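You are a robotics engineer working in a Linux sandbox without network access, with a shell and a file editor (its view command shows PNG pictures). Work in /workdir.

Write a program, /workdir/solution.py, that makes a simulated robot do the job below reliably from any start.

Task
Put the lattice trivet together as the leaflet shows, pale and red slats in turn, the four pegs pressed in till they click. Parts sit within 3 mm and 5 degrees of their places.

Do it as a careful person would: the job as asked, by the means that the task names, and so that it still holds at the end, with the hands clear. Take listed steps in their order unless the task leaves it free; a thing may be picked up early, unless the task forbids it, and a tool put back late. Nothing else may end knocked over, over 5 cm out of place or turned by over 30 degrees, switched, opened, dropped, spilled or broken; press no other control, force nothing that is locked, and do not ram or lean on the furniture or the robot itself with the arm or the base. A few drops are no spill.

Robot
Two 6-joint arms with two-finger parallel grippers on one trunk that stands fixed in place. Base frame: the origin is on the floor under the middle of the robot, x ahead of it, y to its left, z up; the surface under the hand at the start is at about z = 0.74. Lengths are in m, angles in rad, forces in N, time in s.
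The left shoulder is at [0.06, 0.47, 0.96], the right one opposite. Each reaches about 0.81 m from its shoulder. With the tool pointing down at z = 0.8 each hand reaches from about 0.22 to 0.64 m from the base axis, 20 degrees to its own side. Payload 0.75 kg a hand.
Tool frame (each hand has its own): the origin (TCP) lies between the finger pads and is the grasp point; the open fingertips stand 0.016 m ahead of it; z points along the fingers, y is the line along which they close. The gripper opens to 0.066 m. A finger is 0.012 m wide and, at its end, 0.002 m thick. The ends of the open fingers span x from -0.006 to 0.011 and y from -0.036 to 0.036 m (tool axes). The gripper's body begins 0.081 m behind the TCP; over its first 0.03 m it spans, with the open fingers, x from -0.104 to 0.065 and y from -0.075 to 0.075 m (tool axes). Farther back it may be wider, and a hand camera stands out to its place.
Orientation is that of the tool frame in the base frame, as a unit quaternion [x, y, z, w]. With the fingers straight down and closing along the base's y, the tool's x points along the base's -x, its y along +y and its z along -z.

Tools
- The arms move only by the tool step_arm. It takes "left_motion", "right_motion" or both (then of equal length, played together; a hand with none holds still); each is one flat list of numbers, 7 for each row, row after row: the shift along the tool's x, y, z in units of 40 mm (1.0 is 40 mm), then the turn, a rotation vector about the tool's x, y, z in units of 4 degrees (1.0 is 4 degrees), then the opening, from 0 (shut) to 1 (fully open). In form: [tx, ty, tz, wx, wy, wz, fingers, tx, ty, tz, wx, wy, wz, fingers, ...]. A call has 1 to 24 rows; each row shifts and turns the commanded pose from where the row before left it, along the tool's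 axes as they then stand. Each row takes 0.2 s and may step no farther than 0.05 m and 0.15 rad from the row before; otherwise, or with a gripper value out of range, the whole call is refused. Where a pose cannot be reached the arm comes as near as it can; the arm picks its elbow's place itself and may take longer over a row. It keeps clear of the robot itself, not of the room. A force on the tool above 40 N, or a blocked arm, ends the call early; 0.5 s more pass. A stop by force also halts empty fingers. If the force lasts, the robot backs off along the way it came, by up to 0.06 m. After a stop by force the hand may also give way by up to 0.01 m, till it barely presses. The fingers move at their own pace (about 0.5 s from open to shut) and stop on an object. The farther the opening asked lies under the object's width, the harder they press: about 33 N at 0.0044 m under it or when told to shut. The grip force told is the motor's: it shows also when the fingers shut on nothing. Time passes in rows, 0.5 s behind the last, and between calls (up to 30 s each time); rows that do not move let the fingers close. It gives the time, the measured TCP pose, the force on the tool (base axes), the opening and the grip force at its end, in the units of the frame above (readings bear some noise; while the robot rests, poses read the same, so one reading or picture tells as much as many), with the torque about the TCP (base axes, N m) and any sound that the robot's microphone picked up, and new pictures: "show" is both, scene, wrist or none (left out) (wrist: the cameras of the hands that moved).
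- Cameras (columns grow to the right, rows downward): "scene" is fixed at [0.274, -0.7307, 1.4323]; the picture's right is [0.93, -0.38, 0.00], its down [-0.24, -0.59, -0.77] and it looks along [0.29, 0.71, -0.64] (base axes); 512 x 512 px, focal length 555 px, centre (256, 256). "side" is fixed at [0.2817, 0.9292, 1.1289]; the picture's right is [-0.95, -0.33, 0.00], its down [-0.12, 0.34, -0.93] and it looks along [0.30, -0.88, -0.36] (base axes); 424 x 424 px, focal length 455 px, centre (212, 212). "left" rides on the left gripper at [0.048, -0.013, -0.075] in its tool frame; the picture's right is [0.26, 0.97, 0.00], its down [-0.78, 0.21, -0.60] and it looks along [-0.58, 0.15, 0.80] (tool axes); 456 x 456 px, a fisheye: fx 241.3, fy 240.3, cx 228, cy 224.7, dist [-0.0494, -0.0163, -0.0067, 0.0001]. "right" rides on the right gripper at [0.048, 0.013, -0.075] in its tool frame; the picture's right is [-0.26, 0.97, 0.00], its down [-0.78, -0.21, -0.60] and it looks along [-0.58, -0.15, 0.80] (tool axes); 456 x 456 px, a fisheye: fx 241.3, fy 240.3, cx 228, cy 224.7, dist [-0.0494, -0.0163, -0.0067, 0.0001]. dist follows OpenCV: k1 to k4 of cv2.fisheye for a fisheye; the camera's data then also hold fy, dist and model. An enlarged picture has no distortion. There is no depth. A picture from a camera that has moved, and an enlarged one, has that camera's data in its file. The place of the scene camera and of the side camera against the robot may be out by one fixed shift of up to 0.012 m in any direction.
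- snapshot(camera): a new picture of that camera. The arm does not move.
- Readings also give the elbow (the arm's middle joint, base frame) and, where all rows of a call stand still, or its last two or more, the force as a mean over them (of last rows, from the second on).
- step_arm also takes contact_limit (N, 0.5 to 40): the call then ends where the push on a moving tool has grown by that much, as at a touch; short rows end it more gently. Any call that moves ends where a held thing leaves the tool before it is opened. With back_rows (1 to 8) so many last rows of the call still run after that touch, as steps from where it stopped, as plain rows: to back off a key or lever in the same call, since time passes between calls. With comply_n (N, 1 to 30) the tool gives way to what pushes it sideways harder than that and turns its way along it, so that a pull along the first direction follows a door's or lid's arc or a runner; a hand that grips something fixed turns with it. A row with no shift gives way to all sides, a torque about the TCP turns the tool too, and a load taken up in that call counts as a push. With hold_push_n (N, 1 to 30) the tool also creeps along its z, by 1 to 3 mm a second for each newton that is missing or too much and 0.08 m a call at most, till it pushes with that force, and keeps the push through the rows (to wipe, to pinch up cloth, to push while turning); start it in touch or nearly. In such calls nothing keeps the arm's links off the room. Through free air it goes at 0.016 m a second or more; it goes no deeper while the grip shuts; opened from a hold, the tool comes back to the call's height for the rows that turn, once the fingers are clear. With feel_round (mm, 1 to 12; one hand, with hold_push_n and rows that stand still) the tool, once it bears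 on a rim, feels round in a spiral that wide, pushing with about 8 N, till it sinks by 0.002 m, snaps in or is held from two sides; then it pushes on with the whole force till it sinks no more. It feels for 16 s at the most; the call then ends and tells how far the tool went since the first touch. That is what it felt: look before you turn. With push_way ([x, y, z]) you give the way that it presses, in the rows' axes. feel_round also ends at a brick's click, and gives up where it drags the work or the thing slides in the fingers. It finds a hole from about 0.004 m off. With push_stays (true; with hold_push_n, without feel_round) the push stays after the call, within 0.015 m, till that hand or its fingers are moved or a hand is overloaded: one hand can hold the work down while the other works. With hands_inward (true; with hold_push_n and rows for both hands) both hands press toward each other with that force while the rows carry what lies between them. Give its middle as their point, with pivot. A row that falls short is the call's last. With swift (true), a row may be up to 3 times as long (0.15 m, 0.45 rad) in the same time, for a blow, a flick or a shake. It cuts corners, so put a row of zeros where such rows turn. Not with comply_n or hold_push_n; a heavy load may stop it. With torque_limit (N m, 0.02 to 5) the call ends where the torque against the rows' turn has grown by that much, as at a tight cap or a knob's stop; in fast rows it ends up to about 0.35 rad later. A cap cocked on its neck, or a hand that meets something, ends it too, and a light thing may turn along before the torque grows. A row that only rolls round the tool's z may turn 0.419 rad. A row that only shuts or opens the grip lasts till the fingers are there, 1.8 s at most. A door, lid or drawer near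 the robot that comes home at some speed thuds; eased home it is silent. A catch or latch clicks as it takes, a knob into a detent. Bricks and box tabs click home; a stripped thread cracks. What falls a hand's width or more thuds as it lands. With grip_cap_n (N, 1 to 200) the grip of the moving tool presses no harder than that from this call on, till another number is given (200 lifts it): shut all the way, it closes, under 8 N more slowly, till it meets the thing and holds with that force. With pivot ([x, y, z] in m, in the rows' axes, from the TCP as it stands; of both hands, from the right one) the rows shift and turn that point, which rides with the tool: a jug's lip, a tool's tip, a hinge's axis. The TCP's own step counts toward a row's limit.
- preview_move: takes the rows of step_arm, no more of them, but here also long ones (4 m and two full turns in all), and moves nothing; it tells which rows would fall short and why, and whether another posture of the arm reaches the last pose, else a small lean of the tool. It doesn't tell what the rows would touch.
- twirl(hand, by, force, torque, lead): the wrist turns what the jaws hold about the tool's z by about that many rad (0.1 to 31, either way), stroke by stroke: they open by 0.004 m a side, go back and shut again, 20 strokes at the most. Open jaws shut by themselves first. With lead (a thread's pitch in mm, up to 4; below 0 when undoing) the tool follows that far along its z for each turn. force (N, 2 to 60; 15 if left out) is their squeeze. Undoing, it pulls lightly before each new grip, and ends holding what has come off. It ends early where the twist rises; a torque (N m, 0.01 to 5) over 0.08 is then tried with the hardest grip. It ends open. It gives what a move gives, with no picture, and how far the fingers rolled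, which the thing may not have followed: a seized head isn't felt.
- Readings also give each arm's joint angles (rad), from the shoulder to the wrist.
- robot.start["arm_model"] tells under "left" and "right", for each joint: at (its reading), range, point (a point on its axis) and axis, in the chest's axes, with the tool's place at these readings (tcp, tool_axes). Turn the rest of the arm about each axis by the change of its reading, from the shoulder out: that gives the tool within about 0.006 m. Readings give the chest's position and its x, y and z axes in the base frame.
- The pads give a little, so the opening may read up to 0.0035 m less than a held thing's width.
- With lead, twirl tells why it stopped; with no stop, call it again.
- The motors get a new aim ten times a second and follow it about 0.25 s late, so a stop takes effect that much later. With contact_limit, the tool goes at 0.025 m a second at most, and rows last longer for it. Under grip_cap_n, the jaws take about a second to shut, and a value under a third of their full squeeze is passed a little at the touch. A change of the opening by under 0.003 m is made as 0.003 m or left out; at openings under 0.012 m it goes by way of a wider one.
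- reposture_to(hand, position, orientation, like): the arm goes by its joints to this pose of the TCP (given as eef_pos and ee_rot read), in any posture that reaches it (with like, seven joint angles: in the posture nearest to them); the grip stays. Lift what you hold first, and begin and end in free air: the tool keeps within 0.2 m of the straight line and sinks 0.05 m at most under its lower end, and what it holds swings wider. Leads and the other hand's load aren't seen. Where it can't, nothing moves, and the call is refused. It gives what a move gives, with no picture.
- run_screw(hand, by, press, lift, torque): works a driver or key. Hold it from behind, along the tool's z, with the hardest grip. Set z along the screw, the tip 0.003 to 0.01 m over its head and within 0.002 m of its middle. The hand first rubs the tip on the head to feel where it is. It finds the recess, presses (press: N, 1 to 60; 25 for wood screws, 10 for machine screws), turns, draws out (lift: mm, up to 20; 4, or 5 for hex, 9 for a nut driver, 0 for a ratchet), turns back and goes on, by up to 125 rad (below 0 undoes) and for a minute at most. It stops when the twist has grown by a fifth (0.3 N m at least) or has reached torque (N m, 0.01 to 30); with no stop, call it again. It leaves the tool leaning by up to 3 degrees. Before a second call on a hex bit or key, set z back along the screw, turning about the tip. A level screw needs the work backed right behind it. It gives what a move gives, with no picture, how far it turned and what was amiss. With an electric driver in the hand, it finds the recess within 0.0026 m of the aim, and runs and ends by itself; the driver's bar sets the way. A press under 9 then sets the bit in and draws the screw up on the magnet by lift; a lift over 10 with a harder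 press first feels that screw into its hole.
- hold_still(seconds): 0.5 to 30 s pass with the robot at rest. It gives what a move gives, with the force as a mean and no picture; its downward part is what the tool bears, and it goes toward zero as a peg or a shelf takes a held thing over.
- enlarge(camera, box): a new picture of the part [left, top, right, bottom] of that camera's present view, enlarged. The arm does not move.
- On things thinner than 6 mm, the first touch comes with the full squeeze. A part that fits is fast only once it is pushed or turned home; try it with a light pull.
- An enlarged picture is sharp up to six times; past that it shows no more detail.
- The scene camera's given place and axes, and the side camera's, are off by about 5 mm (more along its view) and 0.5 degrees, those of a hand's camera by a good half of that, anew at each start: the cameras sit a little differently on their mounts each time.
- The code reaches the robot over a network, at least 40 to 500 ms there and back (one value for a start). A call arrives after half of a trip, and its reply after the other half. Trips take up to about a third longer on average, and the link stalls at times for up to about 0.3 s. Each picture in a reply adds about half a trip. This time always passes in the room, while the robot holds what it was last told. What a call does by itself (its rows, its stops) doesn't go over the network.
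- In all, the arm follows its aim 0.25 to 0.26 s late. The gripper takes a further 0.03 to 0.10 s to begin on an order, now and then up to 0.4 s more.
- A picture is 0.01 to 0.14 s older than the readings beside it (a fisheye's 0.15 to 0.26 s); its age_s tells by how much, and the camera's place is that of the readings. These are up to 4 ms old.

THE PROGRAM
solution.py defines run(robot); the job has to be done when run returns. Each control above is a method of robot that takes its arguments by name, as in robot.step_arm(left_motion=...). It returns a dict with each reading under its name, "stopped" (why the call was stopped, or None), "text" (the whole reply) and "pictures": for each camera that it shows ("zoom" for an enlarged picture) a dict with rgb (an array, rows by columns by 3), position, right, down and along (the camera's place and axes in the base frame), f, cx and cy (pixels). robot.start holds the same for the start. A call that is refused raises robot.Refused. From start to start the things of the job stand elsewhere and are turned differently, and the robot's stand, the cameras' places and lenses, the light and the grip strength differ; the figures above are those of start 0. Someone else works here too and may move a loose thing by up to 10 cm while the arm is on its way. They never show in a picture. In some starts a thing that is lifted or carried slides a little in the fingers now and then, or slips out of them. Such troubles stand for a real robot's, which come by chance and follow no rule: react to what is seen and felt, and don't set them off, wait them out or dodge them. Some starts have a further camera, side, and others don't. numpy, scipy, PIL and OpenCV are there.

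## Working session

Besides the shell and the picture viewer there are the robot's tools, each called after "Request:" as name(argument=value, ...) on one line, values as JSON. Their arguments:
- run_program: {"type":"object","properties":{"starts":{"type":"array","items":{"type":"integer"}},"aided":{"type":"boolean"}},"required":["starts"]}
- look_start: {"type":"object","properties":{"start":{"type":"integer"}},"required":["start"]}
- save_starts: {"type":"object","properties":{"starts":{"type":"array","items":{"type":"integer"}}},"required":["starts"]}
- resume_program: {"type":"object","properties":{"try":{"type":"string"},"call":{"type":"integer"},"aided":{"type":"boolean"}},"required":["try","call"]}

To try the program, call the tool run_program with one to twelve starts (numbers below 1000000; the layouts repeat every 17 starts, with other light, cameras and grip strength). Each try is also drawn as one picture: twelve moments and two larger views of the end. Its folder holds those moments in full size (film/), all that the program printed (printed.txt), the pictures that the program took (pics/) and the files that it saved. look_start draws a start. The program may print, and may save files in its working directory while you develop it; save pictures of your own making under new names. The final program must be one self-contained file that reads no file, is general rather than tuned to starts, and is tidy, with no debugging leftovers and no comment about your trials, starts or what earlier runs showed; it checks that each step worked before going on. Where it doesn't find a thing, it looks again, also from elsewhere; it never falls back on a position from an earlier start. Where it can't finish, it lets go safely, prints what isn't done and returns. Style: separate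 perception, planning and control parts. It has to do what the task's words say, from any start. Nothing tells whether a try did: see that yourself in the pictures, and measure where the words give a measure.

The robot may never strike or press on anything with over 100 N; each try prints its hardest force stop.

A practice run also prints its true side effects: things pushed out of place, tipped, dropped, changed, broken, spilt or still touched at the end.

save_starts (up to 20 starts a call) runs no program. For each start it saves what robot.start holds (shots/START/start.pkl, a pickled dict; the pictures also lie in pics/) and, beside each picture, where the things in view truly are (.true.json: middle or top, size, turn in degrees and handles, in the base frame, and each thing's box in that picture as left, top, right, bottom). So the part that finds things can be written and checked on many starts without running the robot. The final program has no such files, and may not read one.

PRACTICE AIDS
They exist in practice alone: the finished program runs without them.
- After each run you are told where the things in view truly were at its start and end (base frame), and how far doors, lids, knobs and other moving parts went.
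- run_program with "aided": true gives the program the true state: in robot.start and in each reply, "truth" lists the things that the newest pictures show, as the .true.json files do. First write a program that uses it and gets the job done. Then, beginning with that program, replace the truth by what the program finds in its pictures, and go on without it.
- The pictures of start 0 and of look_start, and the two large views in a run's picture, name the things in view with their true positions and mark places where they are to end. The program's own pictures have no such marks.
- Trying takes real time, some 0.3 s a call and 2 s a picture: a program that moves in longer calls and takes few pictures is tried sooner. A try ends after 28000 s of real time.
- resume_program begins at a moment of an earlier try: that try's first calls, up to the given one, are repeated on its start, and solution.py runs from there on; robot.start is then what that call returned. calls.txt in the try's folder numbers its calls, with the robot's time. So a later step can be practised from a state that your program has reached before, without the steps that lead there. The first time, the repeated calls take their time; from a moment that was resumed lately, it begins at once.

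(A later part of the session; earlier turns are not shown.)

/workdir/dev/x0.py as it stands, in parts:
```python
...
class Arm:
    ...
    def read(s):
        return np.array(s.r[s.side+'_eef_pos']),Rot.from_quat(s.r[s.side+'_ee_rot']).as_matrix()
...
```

```bash
cd /workdir; wc -l src/*.py; python3 build.py dev/harness.py; python3 -c "import ast;ast.parse(open('solution.py').read())"; cat build.py; cat dev/harness.py
```

```text
   127 src/p0_head.py
   386 src/p1_model.py
   437 src/p2_picture.py
   218 src/p2x_find.py
    83 src/p3_calib.py
   488 src/p4_plan.py
   190 src/p5_arm.py
   403 src/p6_skills.py
   178 src/p7_job.py
  2510 total
import sys,glob
parts=sorted(glob.glob('/workdir/src/p*.py'))
def source(): return ''.join(open(f).read() for f in parts)
if __name__=='__main__':
    s=source()
    for f in sys.argv[1:]: s+='\n\n'+open(f).read()
    open('/workdir/solution.py','w').write(s.rstrip('\n')+'\n')
import pickle,sys,time,os,traceback,io
np.set_printoptions(precision=1,suppress=True,linewidth=250)
TEXTS=open('texts.txt','a'); NOTES=open('notes.txt','a'); COUNT=[0]; SHOTS=[0]; CLOCK=[0]
def draw(p,things,scale=1,around=()):
    im=cv2.resize(p.rgb,None,fx=scale,fy=scale,interpolation=cv2.INTER_CUBIC).copy()
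    for t in things:
        e=EdgeSamples(p,t.shape,t.pose,around)
        for (u,v),pol in zip(e.pixels*scale,e.polarity): im[max(0,int(v-.5)):int(v+1.5),max(0,int(u-.5)):int(u+1.5)]=(0,160,255) if pol else (0,255,0)
    return im
def pack(p): return dict(side=p.arm.side,joints=p.joints,data=dict(p.data,rgb=cv2.imencode('.png',p.rgb)[1]),kin=p.arm.kinematics.__dict__,mount=p.arm.mount,gap=p.arm.gap,colour=p.arm.table_colour)
def note(*a,picture=None,things=(),pictures=()):
    tag=''
    for p in ([picture] if picture is not None else pictures):
        SHOTS[0]+=1; tag=f'[n{SHOTS[0]:03d}]'
        pickle.dump(dict(pack(p),things=[(t.shape.name,t.pose) for t in things],fitted=sorted(JOB[0].scene.fitted)),open(f'n{SHOTS[0]:03d}.pkl','wb'))
    print(f'#{COUNT[0]}',tag,*[f'{x:.3f}' if isinstance(x,float) else x for x in a],file=NOTES,flush=True)
_call=Link.call
def _counted(self,control,**kw):
    try: r=_call(self,control,**kw)
    finally: COUNT[0]+=1
    CLOCK[0]=r['clock']
    extra=[l for l in r['text'].split('\n') if not l.startswith(('left','right','chest','clock','taken')) and 'stops so far' not in l and 'times; it has an f' not in l and l.strip()]
    if extra: note('   reply',[l.replace('; the commanded pose now lies on the row\'s line, as far along as the tool got','').replace('the force on the tool changed by as much as was asked','touch') for l in extra])
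    if not COUNT[0]%50: print(list(r),r['text'],file=TEXTS,flush=True)
    return r
Link.call=_counted
SHAPES={s.name:s for s in (FRAME,RUNNER,PALE_SLAT,RED_SLAT,END_BAR,PEG,BOARD,HOLDER,LEAFLET)}
JOB=[None]
class Saver(pickle.Pickler):
    def persistent_id(s,o):
        if isinstance(o,Shape) and SHAPES.get(o.name) is o: return ('shape',o.name)
        if isinstance(o,Link): return ('link',)
        if isinstance(o,type) and globals().get(o.__name__) is o and o.__module__ in(__name__,'<run_path>'): return ('class',o.__name__)
    def reducer_override(s,o):
        if type(o).__name__ in('Job','Worker','Scene','Arm','Thing','Kinematics','Lens','Sighting','Shape'): return object.__new__,(type(o),),o.__dict__
        return NotImplemented
LIMIT={'troubles':8,'clock':2400,'same':3}; TROUBLES=[0]; LAST=[]
class Abort(Exception): pass
_print=print
def print(*a,**k):
    if not k and str(a[0]).startswith('Trying again'):
        TROUBLES[0]+=1
        LAST.append(a[0])
        if TROUBLES[0]>LIMIT['troubles'] or (len(LAST)>=LIMIT['same'] and len(set(LAST[-LIMIT['same']:]))==1) or CLOCK[0]>LIMIT['clock']: _print(*a); raise Abort('troubles')
    _print(*a,**k)
_run0=run
def run(robot):
    try: _run0(robot)
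    except Abort as e: _print('ABORT',e)
    _print(f'clock {CLOCK[0]:.0f} calls {COUNT[0]} cpu {time.process_time():.0f}')
def checkpoint(job,name):
    if CLOCK[0]>LIMIT['clock']: raise Abort('clock')
    with open(f'cp_{COUNT[0]}.pkl','wb') as f: Saver(f).dump((job,COUNT[0],SHOTS[0],{k:v for k,v in job.worker.link.reply.items() if k!='pictures'}))
    note('== checkpoint',name,f'clock {CLOCK[0]:.0f} cpu {time.process_time():.0f}')
def restore(robot,path):
    link=Link(robot)
    class Loader(pickle.Unpickler):
        def persistent_load(s,k): return SHAPES[k[1]] if k[0]=='shape' else link if k[0]=='link' else globals()[k[1]]
    job,COUNT[0],SHOTS[0],reply=Loader(open(path,'rb')).load(); link.reply={**reply,**link.reply}; JOB[0]=job; return job
_init=Job.__init__
def _remember(self,robot): _init(self,robot); JOB[0]=self
Job.__init__=_remember
def resume_from(path):
    def init(self,robot):
        _init(self,robot) if 'left' in robot.start.get('pictures',{}) and 'right' in robot.start['pictures'] else None
        self.__dict__.update(restore(robot,'/workdir/runs/'+path).__dict__); JOB[0]=self
        for a in self.arms: a.reset_trim(); a.aim=a.joints
    Job.__init__=init; Job.get_ready=lambda self:None
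```

```bash
cd /workdir; cat src/p0_head.py src/p1_model.py
```

```text
"""Puts the lattice trivet together with two arms and their hand cameras.

The file has five parts: models (geometry, shapes, kinematics), perception,
planning, control, and the job that ties them together.
"""
import functools
import itertools

import cv2
import numpy as np
from scipy.optimize import least_squares
from scipy.spatial.transform import Rotation

MM = 0.001
DEG = np.pi / 180
X, Y, Z = np.eye(3)


class Trouble(Exception):
    """A step did not work out."""


# =============================================================================
# Models: geometry
# =============================================================================

def turn(vector):
    """Rotation matrices of rotation vectors."""
    vector = np.array(vector, float)
    return Rotation.from_rotvec(vector.reshape(-1, 3)).as_matrix().reshape(vector.shape + (3,))


def rotvec(rotation):
    """Rotation vectors of rotation matrices or poses."""
    matrix = np.array(rotation[..., :3, :3])
    return Rotation.from_matrix(matrix.reshape(-1, 3, 3)).as_rotvec().reshape(matrix.shape[:-1])


def pose(rotation=np.eye(3), position=(0, 0, 0)):
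    """Homogeneous matrices from rotations and positions."""
    rotation, position = np.asarray(rotation), np.asarray(position)
    out = np.zeros(np.broadcast_shapes(rotation.shape[:-2], position.shape[:-1]) + (4, 4))
    out[..., :3, :3], out[..., :3, 3], out[..., 3, 3] = rotation, position, 1
    return out


def shift(vector):
    return pose(position=vector)


def spin(axis, angle):
    return pose(turn(np.multiply.outer(angle, axis)))


def nudge(twist):
    """The pose of a six-vector: a rotation vector, then a shift."""
    return pose(turn(twist[..., :3]), twist[..., 3:])


def twist_of(step):
    return np.concatenate([rotvec(step), step[..., :3, 3]], -1)


def flat_pose(x, y, z, yaw):
    return pose(turn(np.multiply.outer(yaw, Z)), np.stack(np.broadcast_arrays(x, y, z), -1))


def yaw_of(where):
    return np.arctan2(where[..., 1, 0], where[..., 0, 0])


def inverse(where):
    back = np.swapaxes(where[..., :3, :3], -1, -2)
    return pose(back, -(back @ where[..., :3, 3:])[..., 0])


def apply(where, points):
    return points @ np.swapaxes(where[..., :3, :3], -1, -2) + where[..., None, :3, 3]


def between(start, end, share):
    """Poses on the straight way from one pose to another."""
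    share = np.asarray(share)[..., None]
    rotation = start[:3, :3] @ turn(share * rotvec(inverse(start) @ end))
    return pose(rotation, start[:3, 3] + share * (end[:3, 3] - start[:3, 3]))


def norm(vectors):
    return np.linalg.norm(vectors, axis=-1)


def unit(vectors):
    return vectors / np.maximum(norm(vectors), 1e-12)[..., None]


def wrap(angle, period=2 * np.pi):
    return (angle + period / 2) % period - period / 2


def combinations(*values):
    """Every combination of the given values, as one array for each of them."""
    return [grid.ravel() for grid in np.meshgrid(*values, indexing="ij")]


def box_points(box, spacing):
    """Points spread over the faces of a box, given by two opposite corners."""
    low, high = np.asarray(box, float)
    axes = [np.linspace(a, b, int(np.ceil((b - a) / spacing)) + 1) for a, b in zip(low, high)]
    points = np.stack(combinations(*axes), 1)
    return points[((points == low) | (points == high)).any(1)]


def box_distance(points, box):
    """Distance of points from a box, negative inside."""
    excess = np.maximum(box[0] - points, points - box[1])
    return norm(np.maximum(excess, 0)) + np.minimum(excess.max(-1), 0)


def first_hit(eye, points, boxes):
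    """Where the rays from eye through points first meet boxes; 1 is at the point."""
    ray = points - eye
    ray = np.where(np.abs(ray) < 1e-9, 1e-9, ray)[:, None]
    a, b = (boxes[:, 0] - eye) / ray, (boxes[:, 1] - eye) / ray
    near, far = np.minimum(a, b).max(-1), np.maximum(a, b).min(-1)
    return np.where((near < far) & (near > 0), near, np.inf).min(1)


# =============================================================================
# Models: the parts of the trivet
# =============================================================================

TABLE = 0.74
BOARD_THICKNESS = 0.010
FRAME_HEIGHT = 0.025
POCKET_DEPTH = 0.020
RUNNER_ROWS = np.array([-45, 0, 45]) * MM
SLAT_ROWS = np.array([-86, -43, 0, 43, 86]) * MM
HOLE_X, HOLE_Y = 0.130, 0.068
HOLE_RIM = 0.0057
NOTCH_WIDTH = 0.013
CHAMFER = 0.0015


def line_edge(start, end, face, other_face, convex=True):
    """Samples of an edge: point, tangent, its faces' normals, convexity, length."""
    start, end = np.asarray(start, float), np.asarray(end, float)
    length = norm(end - start)
    count = max(3, int(length / 0.005))
    points = start + np.outer((np.arange(count) + 0.8) / (count + 0.6), end - start)
    rest = np.r_[unit(end - start), face, other_face, convex, length / count]
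    return np.c_[points, np.tile(rest, (count, 1))]


def round_edge(centre, radius, face, outward=1, count=16):
    """Samples of a cylinder's rim, or with outward 0 of a hole's."""
    spokes = turn(np.outer(np.arange(count) * 2 * np.pi / count, Z)) @ X
    return np.c_[centre + radius * spokes, np.cross(Z, spokes), np.tile(face, (count, 1)),
                 outward * spokes, np.ones(count), np.full(count, radius * 2 * np.pi / count)]


def prism_edges(outline, axis, depth, pocket=False):
    """Edges of a prism that reaches from its anticlockwise outline against axis."""
    ahead = np.roll(outline, -1, 0)
    normals = unit(np.cross(ahead - outline, axis)) * (-1 if pocket else 1)
    drop, edges = -depth * axis, []
    for i, (a, b) in enumerate(zip(outline, ahead)):
        if norm(b - a) > 2 * CHAMFER:
            edges.append(line_edge(a, b, axis, normals[i]))
            edges.append(line_edge(a + drop, b + drop, axis if pocket else -axis, normals[i], not pocket))
        edges.append(line_edge(a, a + drop, normals[i - 1], normals[i], normals[i - 1] @ (b - a) < 0))
    return edges


def rectangle(half_x, half_y, z):
    return np.array([[-half_x, -half_y, z], [half_x, -half_y, z], [half_x, half_y, z], [-half_x, half_y, z]])


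class Shape:
    """A part's solid as boxes and its edges as samples, z up as in the finished trivet."""

    def __init__(self, name, material, boxes, edges=(np.zeros((0, 14)),)):
        self.name, self.material = name, material
        self.boxes = np.sort(np.array(boxes, float), axis=1)
        self.bounds = np.array([self.boxes[:, 0].min(0), self.boxes[:, 1].max(0)])
        self.size = self.bounds[1] - self.bounds[0]
        self.edges = np.vstack(edges)
        self.symmetries = spin(Z, np.array([0, np.pi]))

    def points(self):
        return np.vstack([box_points(box, 0.013) for box in self.boxes])

    def edges_from(self, eye):
        """The edge samples for an eye at this place in the shape's frame."""
        return self.edges

    def covers(self, eye, points):
        """Whether the rays from eye through points meet the shape's material."""
        return np.isfinite(first_hit(eye, points, self.boxes))


class NotchedBar(Shape):
    """A runner (notches up, way 1) or a slat (notches down, way -1)."""

    def __init__(self, name, material, length, height, rows, depth, way):
        half, top, side, c = length / 2, height / 2, 0.006, CHAMFER
        ends = np.r_[half, np.add.outer(rows[::-1], [NOTCH_WIDTH / 2, -NOTCH_WIDTH / 2]).ravel(), -half]
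        profile = [(-half, -top), (half, -top)]
        boxes = [[[-half, -side, -top * way], [half, side, (top - depth) * way]]]
        for a, b in ends.reshape(-1, 2):
            profile += [(a, top - depth)] * bool(a < half)
            profile += [(a, top - c), (a - c, top), (b + c, top), (b, top - c)]
            profile += [(b, top - depth)] * bool(b > -half)
            boxes.append([[a, -side, -top * way], [b, side, top * way]])
        outline = np.array([(x, -side * way, z * way) for x, z in profile])
        super().__init__(name, material, boxes, prism_edges(outline, -Y * way, 2 * side))
        self.teeth = ends.reshape(-1, 2).mean(1)


class EndBar(Shape):
    def __init__(self):
        edges = prism_edges(rectangle(0.085, 0.014, 0.006), Z, 0.012)
        for x, way in itertools.product((-HOLE_Y, HOLE_Y), (-1, 1)):
            edges.append(round_edge([x, 0, 0.006 * way], HOLE_RIM, Z * way, 0))
        super().__init__("end bar", "dark", [[[-0.085, -0.014, -0.006], [0.085, 0.014, 0.006]]], edges)
        self.symmetries = np.vstack([self.symmetries, self.symmetries @ spin(X, np.pi)])
        self.teeth = np.linspace(-0.072, 0.072, 7)


class Peg(Shape):
    """A peg with its origin in the middle of its head and its shaft along -z; both ends are rounded."""

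    HEAD, SHAFT, ROUNDING = 0.011, 0.026, 0.002

    def __init__(self):
        self.cylinders = [(0.009, -self.HEAD / 2, self.HEAD / 2), (0.004, -self.HEAD / 2 - self.SHAFT, -self.HEAD / 2)]
        boxes = [[[-r, -r, low], [r, r, high]] for r, low, high in self.cylinders]
        super().__init__("peg", "brass", boxes, [round_edge(-self.HEAD / 2 * Z, 0.009, -Z, count=32)])
        self.boxes = self.boxes * [0.7, 0.7, 1]
        self.points = np.vstack([round_edge(z * Z, r, Z)[:, :3] for r, low, high in self.cylinders for z in (low, high)])
        self.symmetries = spin(Z, np.arange(24) * 15 * DEG)

    def edges_from(self, eye):
        edges, towards = [self.edges], unit(eye * [1, 1, 0])
        for (radius, low, high), end in zip(self.cylinders, (1, -1)):
            for side in np.outer((-radius, radius), np.cross(Z, towards)):
                ends = side + np.outer(np.linspace(low + 1.2 * MM, high - 1.2 * MM, 3 - end), Z)
                edges += [line_edge(a, b, towards, -towards) for a, b in zip(ends, ends[1:])]
            rim = round_edge(((high if end > 0 else low) - end * self.ROUNDING) * Z, radius - self.ROUNDING, Z,
                             count=24 + 8 * end)
            sights = unit(eye - rim[:, :3])
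            normals = unit(np.cross(rim[:, 3:6], sights))
            normals *= np.sign(normals @ (end * Z) + (normals * rim[:, 9:12]).sum(1))[:, None]
            outline = (normals @ (end * Z) > -0.1) & ((normals * rim[:, 9:12]).sum(1) > -0.1)
            edges.append(np.c_[rim[:, :3] + self.ROUNDING * normals, rim[:, 3:6], sights, -sights, rim[:, 12:]][outline])
        return np.vstack(edges)

    def covers(self, eye, points):
        ray, hit = points - eye, np.zeros(len(points), bool)
        nearest = -(ray[:, :2] @ eye[:2]) / np.maximum((ray[:, :2] ** 2).sum(1), 1e-12)
        for radius, low, high in self.cylinders:
            ends = (np.array([[low], [high]]) - eye[2]) / np.where(ray[:, 2] == 0, 1e-9, ray[:, 2])
            share = np.clip(nearest, ends.min(0), ends.max(0))
            hit |= norm(eye[:2] + share[:, None] * ray[:, :2]) < radius
        return hit


def tip_of(peg):
    """Where the tip of a peg at this pose is."""
    return peg[:3, 3] - (Peg.HEAD / 2 + Peg.SHAFT) * peg[:3, 2]


class Frame(Shape):
    """The frame with its origin in the middle of its top; its material is the grey floor."""

    OUTER, INNER, SLOT_END, SLOT_HALF = (0.145, 0.085), (0.115, 0.075), 0.1367, 0.0066

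    def __init__(self):
        (ox, oy), (ix, iy), end, low = self.OUTER, self.INNER, self.SLOT_END, -FRAME_HEIGHT
        steps = np.r_[-iy, np.add.outer(RUNNER_ROWS, [-self.SLOT_HALF, self.SLOT_HALF]).ravel(), iy]
        side = [(end if i % 2 else ix, y, 0) for i in range(7) for y in steps[i:i + 2]]
        pocket = np.vstack([side, np.multiply(side, [-1, -1, 0])])
        edges = prism_edges(rectangle(ox, oy, 0), Z, FRAME_HEIGHT) + prism_edges(pocket, Z, POCKET_DEPTH, True)
        edges = [edge[edge[:, 2] > low + MM] for edge in edges]
        boxes = [[[-ox, -oy, low], [ox, oy, -POCKET_DEPTH]]]
        for way in (-1, 1):
            boxes += [[[-ox, way * iy, low], [ox, way * oy, 0]], [[way * end, -oy, low], [way * ox, oy, 0]]]
            boxes += [[[way * ix, a, low], [way * ox, b, 0]] for a, b in steps.reshape(-1, 2)]
            edges += [round_edge([way * HOLE_X, y, 0], 0.0044, Z, 0) for y in (-HOLE_Y, HOLE_Y)]
        super().__init__("frame", "grey", boxes, edges)

    def covers(self, eye, points):
        floor = first_hit(eye, points, self.boxes[:1])
        return floor < first_hit(eye, points, self.boxes[1:] + np.array([[-1e-5], [1e-5]]))


FRAME = Frame()
RUNNER = NotchedBar("runner", "dark", 0.272, 0.020, SLAT_ROWS, 0.010, 1)
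PALE_SLAT = NotchedBar("pale slat", "pale", 0.146, 0.026, RUNNER_ROWS, 0.007, -1)
RED_SLAT = NotchedBar("red slat", "red", 0.146, 0.026, RUNNER_ROWS, 0.007, -1)
END_BAR = EndBar()
PEG = Peg()
PEG_LYING = 79 * DEG

# The leaflet's steps in order: a shape and its place in the frame's frame.
STEPS = (
    [(RUNNER, flat_pose(0, y, -0.010, 0)) for y in RUNNER_ROWS]
    + [(PALE_SLAT, flat_pose(x, 0, -0.004, np.pi / 2)) for x in SLAT_ROWS[::2]]
    + [(RED_SLAT, flat_pose(x, 0, -0.004, np.pi / 2)) for x in SLAT_ROWS[1::2]]
    + [(END_BAR, flat_pose(x, 0, 0.006, np.pi / 2)) for x in (-HOLE_X, HOLE_X)]
    + [(PEG, flat_pose(x, y, 0.0175, 0)) for x in (-HOLE_X, HOLE_X) for y in (-HOLE_Y, HOLE_Y)]
)
GROUPS = [[0, 1, 2], [3, 4, 5], [6, 7], [8, 9], [10, 11, 12, 13]]
KINDS = (RUNNER, RED_SLAT, END_BAR, PALE_SLAT, PEG)


@functools.lru_cache(None)
def assembly(steps):
    """The frame with the parts of these steps in their places, as one shape."""
    members = [(FRAME, pose())] + [STEPS[step] for step in steps]
    edges = [np.c_[apply(place, shape.edges[:, :3]),
                   (shape.edges[:, 3:12].reshape(-1, 3) @ place[:3, :3].T).reshape(-1, 9), shape.edges[:, 12:]]
             for shape, place in members]
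    return Shape("trivet", "grey", np.vstack([apply(place, shape.boxes) for shape, place in members]), edges)


class Thing:
    """A shape at a pose, and how well the pictures bear that out."""

    evidence = match = seen = 0.0
    inspected = False

    def __init__(self, shape, where, score=1.0):
        self.shape, self.pose, self.score = shape, where, score

    @property
    def position(self):
        return self.pose[:3, 3]

    @property
    def points(self):
        return apply(self.pose, self.shape.points)

    @property
    def extent(self):
        """Opposite corners of the level box around it."""
        corners = apply(self.pose, np.stack(combinations(*self.shape.bounds.T), 1))
        return np.array([corners.min(0), corners.max(0)])


def block(name, x, y, z, holes=()):
    """A plain box with its origin in the middle of its foot, and holes along its top."""
    edges = prism_edges(rectangle(x / 2, y / 2, z), Z, z) + [round_edge([at, 0, z], 0.0046, Z, 0) for at in holes]
    return Shape(name, "wood", [[[-x / 2, -y / 2, 0], [x / 2, y / 2, z]]], edges)


def ground(points, things):
    """The height of what lies under points: the table, or one of these level things."""
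    heights = np.full(points.shape[:-1], TABLE)
    for thing in things:
        near = ((points[..., :2] > thing.extent[0, :2]) & (points[..., :2] < thing.extent[1, :2])).all(-1)
        local = apply(inverse(thing.pose), points[near])[:, None, :2]
        low, high = np.moveaxis(thing.shape.boxes, 1, 0)
        over = ((local > low[:, :2]) & (local < high[:, :2])).all(-1)
        heights[near] = np.maximum(heights[near], (over * (thing.position[2] + high[:, 2])).max(1))
    return heights


TRUNK = Thing(block("robot's trunk", 0.06, 1.1, 0.093), shift([0.148, 0, TABLE]))


class Scene:
    """What is known of the table; the fitted parts are kept by step, in the frame's frame."""

    def __init__(self):
        self.table = self.frame = None
        self.loose, self.fitted = [], {}
        self.fixtures = [Thing(block("unexplored", 0.3, 0.7, 0.28), shift([0.84, 0, TABLE]))]

    def parts(self):
        return self.loose + [Thing(part.shape, self.frame.pose @ part.pose) for part in self.fitted.values()]

    def bar_hole(self, step):
        """The step of the end bar that a peg's step goes through, and the middle of that hole's upper rim."""
        bar = GROUPS[3][int(STEPS[step][1][0, 3] > 0)]
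        holes = apply(self.fitted[bar].pose, np.outer([-HOLE_Y, HOLE_Y], X))
        hole = min(holes, key=lambda hole: norm(hole - STEPS[step][1][:3, 3]))
        return bar, apply(self.frame.pose, np.array([[*hole[:2], END_BAR.size[2]]]))[0]

    def missing(self, shape):
        """How many parts of a shape are neither fitted nor known to lie somewhere."""
        return sum(wanted is shape for wanted, _ in STEPS) - sum(part.shape is shape for part in self.parts())

    def things(self, without=None, fitted=True):
        things = [TRUNK] + self.fixtures + [self.frame] * bool(self.frame) + (self.parts() if fitted else self.loose)
        return [thing for thing in things if thing is not without]


# =============================================================================
# Models: the arms
# =============================================================================

UPPER_ARM = np.array([0.05955, 0, 0.3])
FOREARM = 0.3
HAND = 0.1997
JOINT_LOW = np.array([-1.6, -1.6, 0.15, -2.2, 0.12, -2.85])
JOINT_HIGH = np.array([1.6, 1.18, 2.9, 2.2, 2.1, 2.85])
FULL_OPENING = 0.066
FINGERTIP = np.array([0.0025, 0, 0.016])
FINGERTIP_HALF_WIDTH = 0.005

# Cross sections of a finger: z, least and greatest x, inner and outer y from its pad.
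FINGER = np.array([[16, -2.4, 7.4, 0, 2.6], [-20, -16, 14, 3, 18.5], [-32, -22, 16, 4.5, 22],
                   [-40, -26, 25, 5, 24], [-48, -28, 27, 5.5, 25], [-75, -21, 20, 6.5, 25]]) * MM


def finger_corners(gap, heights):
    """Corners of both fingers' cross sections, by finger, height and corner."""
    z, low, high, inner, outer = [np.interp(-heights, -FINGER[:, 0], column) for column in FINGER.T]
    corners = np.array([[x, gap / 2 + y, z] for x in (low, high) for y in (inner, outer)]).transpose(2, 0, 1)
    return np.array([corners, corners * [1, -1, 1]])


class Hand(Shape):
    """The gripper at a gap, in the tool frame, with the room that its points should keep."""

    BODY = np.array([[[-22, -75, -100], [22, 75, -70]], [[-35, -30, -200], [35, 30, -90]],
                     [[38, -24, -86], [61, 24, -66]], [[-108, -23, -136], [-66, 23, -95]]]) * MM

    def __init__(self, gap):
        corners = finger_corners(gap, np.array([16, 12, 8, 3, -3, -11, -20, -32, -42, -55, -70]) * MM)
        slices = np.concatenate([corners[:, :-1], corners[:, 1:]], 2).reshape(-1, 8, 3)
        super().__init__("hand", "dark", np.vstack([np.stack([slices.min(1), slices.max(1)], 1), self.BODY]))
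        middles = (corners[:, :, :2] + corners[:, :, 2:]) / 2
        self.points = np.vstack([corners.reshape(-1, 3), middles.reshape(-1, 3)]
                                + [box_points(box, 0.03) for box in self.BODY])
        self.margins = 0.04 * norm(self.points * [1, 0.5, 1] - FINGERTIP)


FOREARM_BULK = Shape("forearm", "dark", [[[-0.035, -0.035, -0.03], [0.035, 0.035, FOREARM + 0.03]]])


class Fingertips(Shape):
    """The outlines of both fingertips at a gap, about the place of the camera that sees them."""

    RIDGES = np.array([[[7.4, 2.6, 16], [12.4, 14.1, -10]], [[7.4, -0.3, 16], [-2.3, -0.3, 16]],
                       [[-2.3, -0.3, 16], [-11.5, 2.1, -10]]]) * MM

    def __init__(self, gap, camera):
        ridges = [(ridge + Y * gap / 2) * [1, way, 1] - camera for way in (1, -1) for ridge in self.RIDGES]
        edges = [line_edge(*np.linspace(a, b, 3)[i:i + 2], X, -X) for a, b in ridges for i in (0, 1)]
        super().__init__("fingertips", "dark", [[[0, 0, -1], [MM, MM, -0.9]]], edges)
        self.corners = [np.vstack(ridges[:3]), np.vstack(ridges[3:])]

    def covers(self, eye, points):
        def flat(places):
            return np.float32((places - eye)[:, :2] / (places - eye)[:, 2:])
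        hulls = [cv2.convexHull(flat(corners)) for corners in self.corners]
        return np.array([any(cv2.pointPolygonTest(hull, spot.tolist(), False) > 0 for hull in hulls)
                         for spot in flat(points)])


class Kinematics:
    """Joint readings and tool poses of one arm, with corrections of its joints, base and hand."""

    def __init__(self, side, corrections=np.zeros(18)):
        self.sign = -1 if side == "left" else 1
        self.shoulder = np.array([0.06, -0.47 * self.sign, 0.96])
        self.offsets = corrections[:6]
        self.base = shift(self.shoulder) @ nudge(corrections[6:12])
        self.hand = shift(HAND * Z) @ nudge(corrections[12:])

    def links(self, joints):
        """Poses of the elbow, the wrist and the tool."""
        q = np.moveaxis(joints + self.offsets, -1, 0)
        elbow = self.base @ spin(Z, self.sign * q[0]) @ spin(Y, q[1]) @ shift(UPPER_ARM)
        wrist = elbow @ spin(Y, q[2]) @ shift(FOREARM * Z)
        return elbow, wrist, wrist @ spin(Z, self.sign * q[3]) @ spin(Y, q[4]) @ spin(Z, self.sign * q[5]) @ self.hand

    def tool(self, joints):
        return self.links(joints)[2]

    def joints(self, tool):
        wrist = inverse(self.base) @ tool @ inverse(self.hand)
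        x, y, z = np.moveaxis(wrist[..., :3, 3], -1, 0)
        upper, skew = norm(UPPER_ARM), np.arctan2(UPPER_ARM[0], UPPER_ARM[2])
        bend = np.arccos(np.clip((x * x + y * y + z * z - upper ** 2 - FOREARM ** 2) / (2 * upper * FOREARM), -1, 1))
        waist = np.arctan2(y, x)
        shoulder = (np.arctan2(np.hypot(x, y), z) - skew
                    - np.arctan2(FOREARM * np.sin(bend), upper + FOREARM * np.cos(bend)))
        rest = inverse(spin(Z, waist) @ spin(Y, shoulder + bend + skew)) @ wrist
        return np.stack([self.sign * waist, shoulder, bend + skew,
                         self.sign * np.arctan2(rest[..., 1, 2], rest[..., 0, 2]),
                         np.arccos(np.clip(rest[..., 2, 2], -1, 1)),
                         self.sign * np.arctan2(rest[..., 2, 1], -rest[..., 2, 0])], -1) - self.offsets

    def stretch(self, tool):
        """Distance from the shoulder to the wrist."""
        return norm((tool @ inverse(self.hand))[..., :3, 3] - self.base[:3, 3])

    def reaches(self, tool, limit):
        """Whether tool poses lie within this stretch and the joints' ranges."""
        near = self.stretch(tool) < limit
        joints = self.joints(tool[near])
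        near[near] = ((joints > JOINT_LOW) & (joints < JOINT_HIGH)).all(-1)
        return near

    def shoulder_load(self, joints):
        """Torque of the arm's weight at the shoulder."""
        elbow, wrist, tool = [norm(link[..., :2, 3] - self.shoulder[:2]) for link in self.links(joints)]
        return 8.8 * elbow + 7.0 * wrist + 3.8 * tool
```

```bash
cd /workdir; cat src/p7_job.py
```

```text
# =============================================================================
# The job
# =============================================================================

SETBACKS = (Trouble, ValueError, LookupError, cv2.error)


class Job:
    """Works through the leaflet, and sorts out what goes wrong on the way."""

    def __init__(self, robot):
        self.worker = Worker(robot)
        self.scene, self.arms = self.worker.scene, self.worker.arms
        self.pressed, self.failed_picks, self.doubt = set(), [], None

    def open_steps(self, steps=range(len(STEPS))):
        return [step for step in steps
                if step not in self.scene.fitted or (STEPS[step][0] is PEG and step not in self.pressed)]

    def get_ready(self):
        """Calibrates the arms on the empty frame, and finds what lies on the table."""
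        for arm in self.arms:
            arm.reposture(rest_posture(arm))
        self.worker.locate_frame()
        self.worker.calibrate(views=5)
        self.worker.survey()
        for _ in range(2):
            if any(map(self.scene.missing, KINDS)):
                self.worker.survey()

    def bring_frame_near(self):
        """Drags the frame to where the arms can do the open steps best."""
        scene, stay = self.scene, self.worker.stay
        for _ in range(5):
            room = room_map(scene.table, [TRUNK] + scene.fixtures + scene.loose)
            plans = plan_drags(self.arms, scene.frame.pose, [STEPS[step] for step in self.open_steps()], room)
            strokes = (plan_stroke(self.arms, strokes[0], scene) if strokes else () for _, strokes in plans)
            stroke = next(stroke for stroke in strokes if stroke is not None)
            note('drags', plans[0][0], len(plans[0][1]), bool(stroke))
            if not stroke:
                break
            self.worker.drag(*stroke)
        if self.worker.stay > stay and not scene.fitted:
            self.worker.calibrate(views=3)

    def choose_pick(self, steps):
        """The best pick for these steps, of a part that is known well enough."""
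        scene, shape = self.scene, STEPS[steps[0]][0]
        for _ in range(6):
            parts = [part for part in scene.loose if part.shape is shape]
            if not parts:
                self.worker.survey([shape])
                if not any(part.shape is shape for part in scene.loose):
                    break
                continue
            pick = plan_pick(self.arms, scene, steps, self.failed_picks)
            if pick and (shape is not PEG or pick.part.inspected):
                return pick
            part = pick.part if pick else min(parts, key=lambda part: part.inspected)
            if part.inspected:
                part.inspected = False
                raise Trouble(f"the {shape.name} can't be gripped where it lies")
            self.worker.search(part.position, 0.045, shape)
        raise Trouble(f"no {shape.name} can be made out")

    def confirm(self, step):
        """Counts a step's part as fitted only if it is seen to lie in its place."""
        self.doubt = (self.scene.frame.pose @ STEPS[step][1])[:3, 3]
        part = self.worker.look_at_seat(step)
        if not part:
            del self.scene.fitted[step]
            raise Trouble(f"the {STEPS[step][0].name} does not lie in its place")
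        self.scene.fitted[step], self.doubt = part, None

    def fit_one(self, steps):
        """Takes a part to the place of one of these steps."""
        worker, pick = self.worker, self.choose_pick(steps)
        arm, self.doubt = pick.arm, pick.part.position
        note('PICK', pick.part.shape.name, arm.side, pick.part.position * 1000, pick.cost, pick.width, pick.span, np.arccos(-pick.tool[2, 2].clip(-1, 1)) / DEG, pick.load.position * 1000)
        self.failed_picks.append(pick.tool)
        worker.pick(pick)
        for _ in range(3):
            if not np.isfinite(plan_fitting(arm, self.scene, steps)[0]):
                arm = worker.hand_over(arm, steps)
        step = worker.fit(arm, steps)
        self.failed_picks.pop()
        self.doubt = None
        if STEPS[step][0] is not PEG:
            self.confirm(step)

    def press_home(self, step):
        """Presses a standing peg till it clicks; one that won't go down counts as loose again."""
        scene = self.scene
        for _ in range(2):
            clicked, proud = self.worker.press(step)
            if clicked or proud < 0.005:
                if not clicked:
                    self.confirm(step)
                self.pressed.add(step)
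                bar = scene.bar_hole(step)[0]
                if any(scene.bar_hole(other)[0] == bar for other in self.open_steps()):
                    scene.fitted[bar] = self.worker.look_at_seat(bar) or scene.fitted[bar]
                return
        scene.loose.append(Thing(PEG, shift((proud - 0.0015) * Z) @ scene.frame.pose @ scene.fitted.pop(step).pose))
        scene.loose[-1].inspected = True
        raise Trouble("the peg does not click in")

    def free_hands(self):
        """Sets down what the hands hold; notes where a part may lie that is no longer known."""
        for arm in self.arms:
            if arm.load and arm.gap < EMPTY_GAP:
                self.doubt, arm.load = arm.held.position, None
            if arm.load:
                self.doubt = self.worker.set_down(arm)
            if arm.opening < 1:
                self.worker.let_go(arm, arm.gap)

    def recover(self, shape):
        """Gets the hands free and the scene right again after a trouble."""
        self.free_hands()
        if self.doubt is not None:
            spot, self.doubt = self.doubt, None
            self.worker.search(spot, 0.05, shape)
            if self.scene.missing(shape):
                self.worker.search(spot, 0.14, shape)

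    def complete(self, group):
        """Does a group of like steps."""
        shape, troubled = STEPS[group[0]][0], group[0] == 0
        for _ in range(6 * len(group)):
            steps = self.open_steps(group)
            if not steps:
                return
            try:
                if troubled:
                    self.recover(shape)
                    self.bring_frame_near()
                troubled = False
                checkpoint(self, steps)
                standing = [step for step in steps if step in self.scene.fitted]
                if standing:
                    self.press_home(standing[0])
                else:
                    self.fit_one(steps)
            except SETBACKS as trouble:
                note('TROUBLE', trouble, '' if isinstance(trouble, Trouble) else traceback.format_exc())
                print(f"Trying again: {trouble}.")
                troubled = True
        if self.open_steps(group):
            raise Trouble(f"too many tries with the {shape.name}s")

    def finish(self):
        self.free_hands()
        for arm in self.arms:
            self.worker.rest(arm)


def persist(action, tries=3):
    """Runs an action, again after a setback; tells whether it got through."""
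    for _ in range(tries):
        try:
            action()
            return True
        except SETBACKS as trouble:
            note('TROUBLE', trouble, '' if isinstance(trouble, Trouble) else traceback.format_exc())
            print(f"Setback: {trouble}.")
    return False


def run(robot):
    job = Job(robot)
    if persist(job.get_ready):
        for group in GROUPS:
            if not persist(functools.partial(job.complete, group), tries=1):
                break
    persist(job.finish)
    left = [STEPS[step][0].name for step in job.open_steps()]
    print("Not done: " + ", ".join(left) + "." if left else "The trivet is put together.")
```

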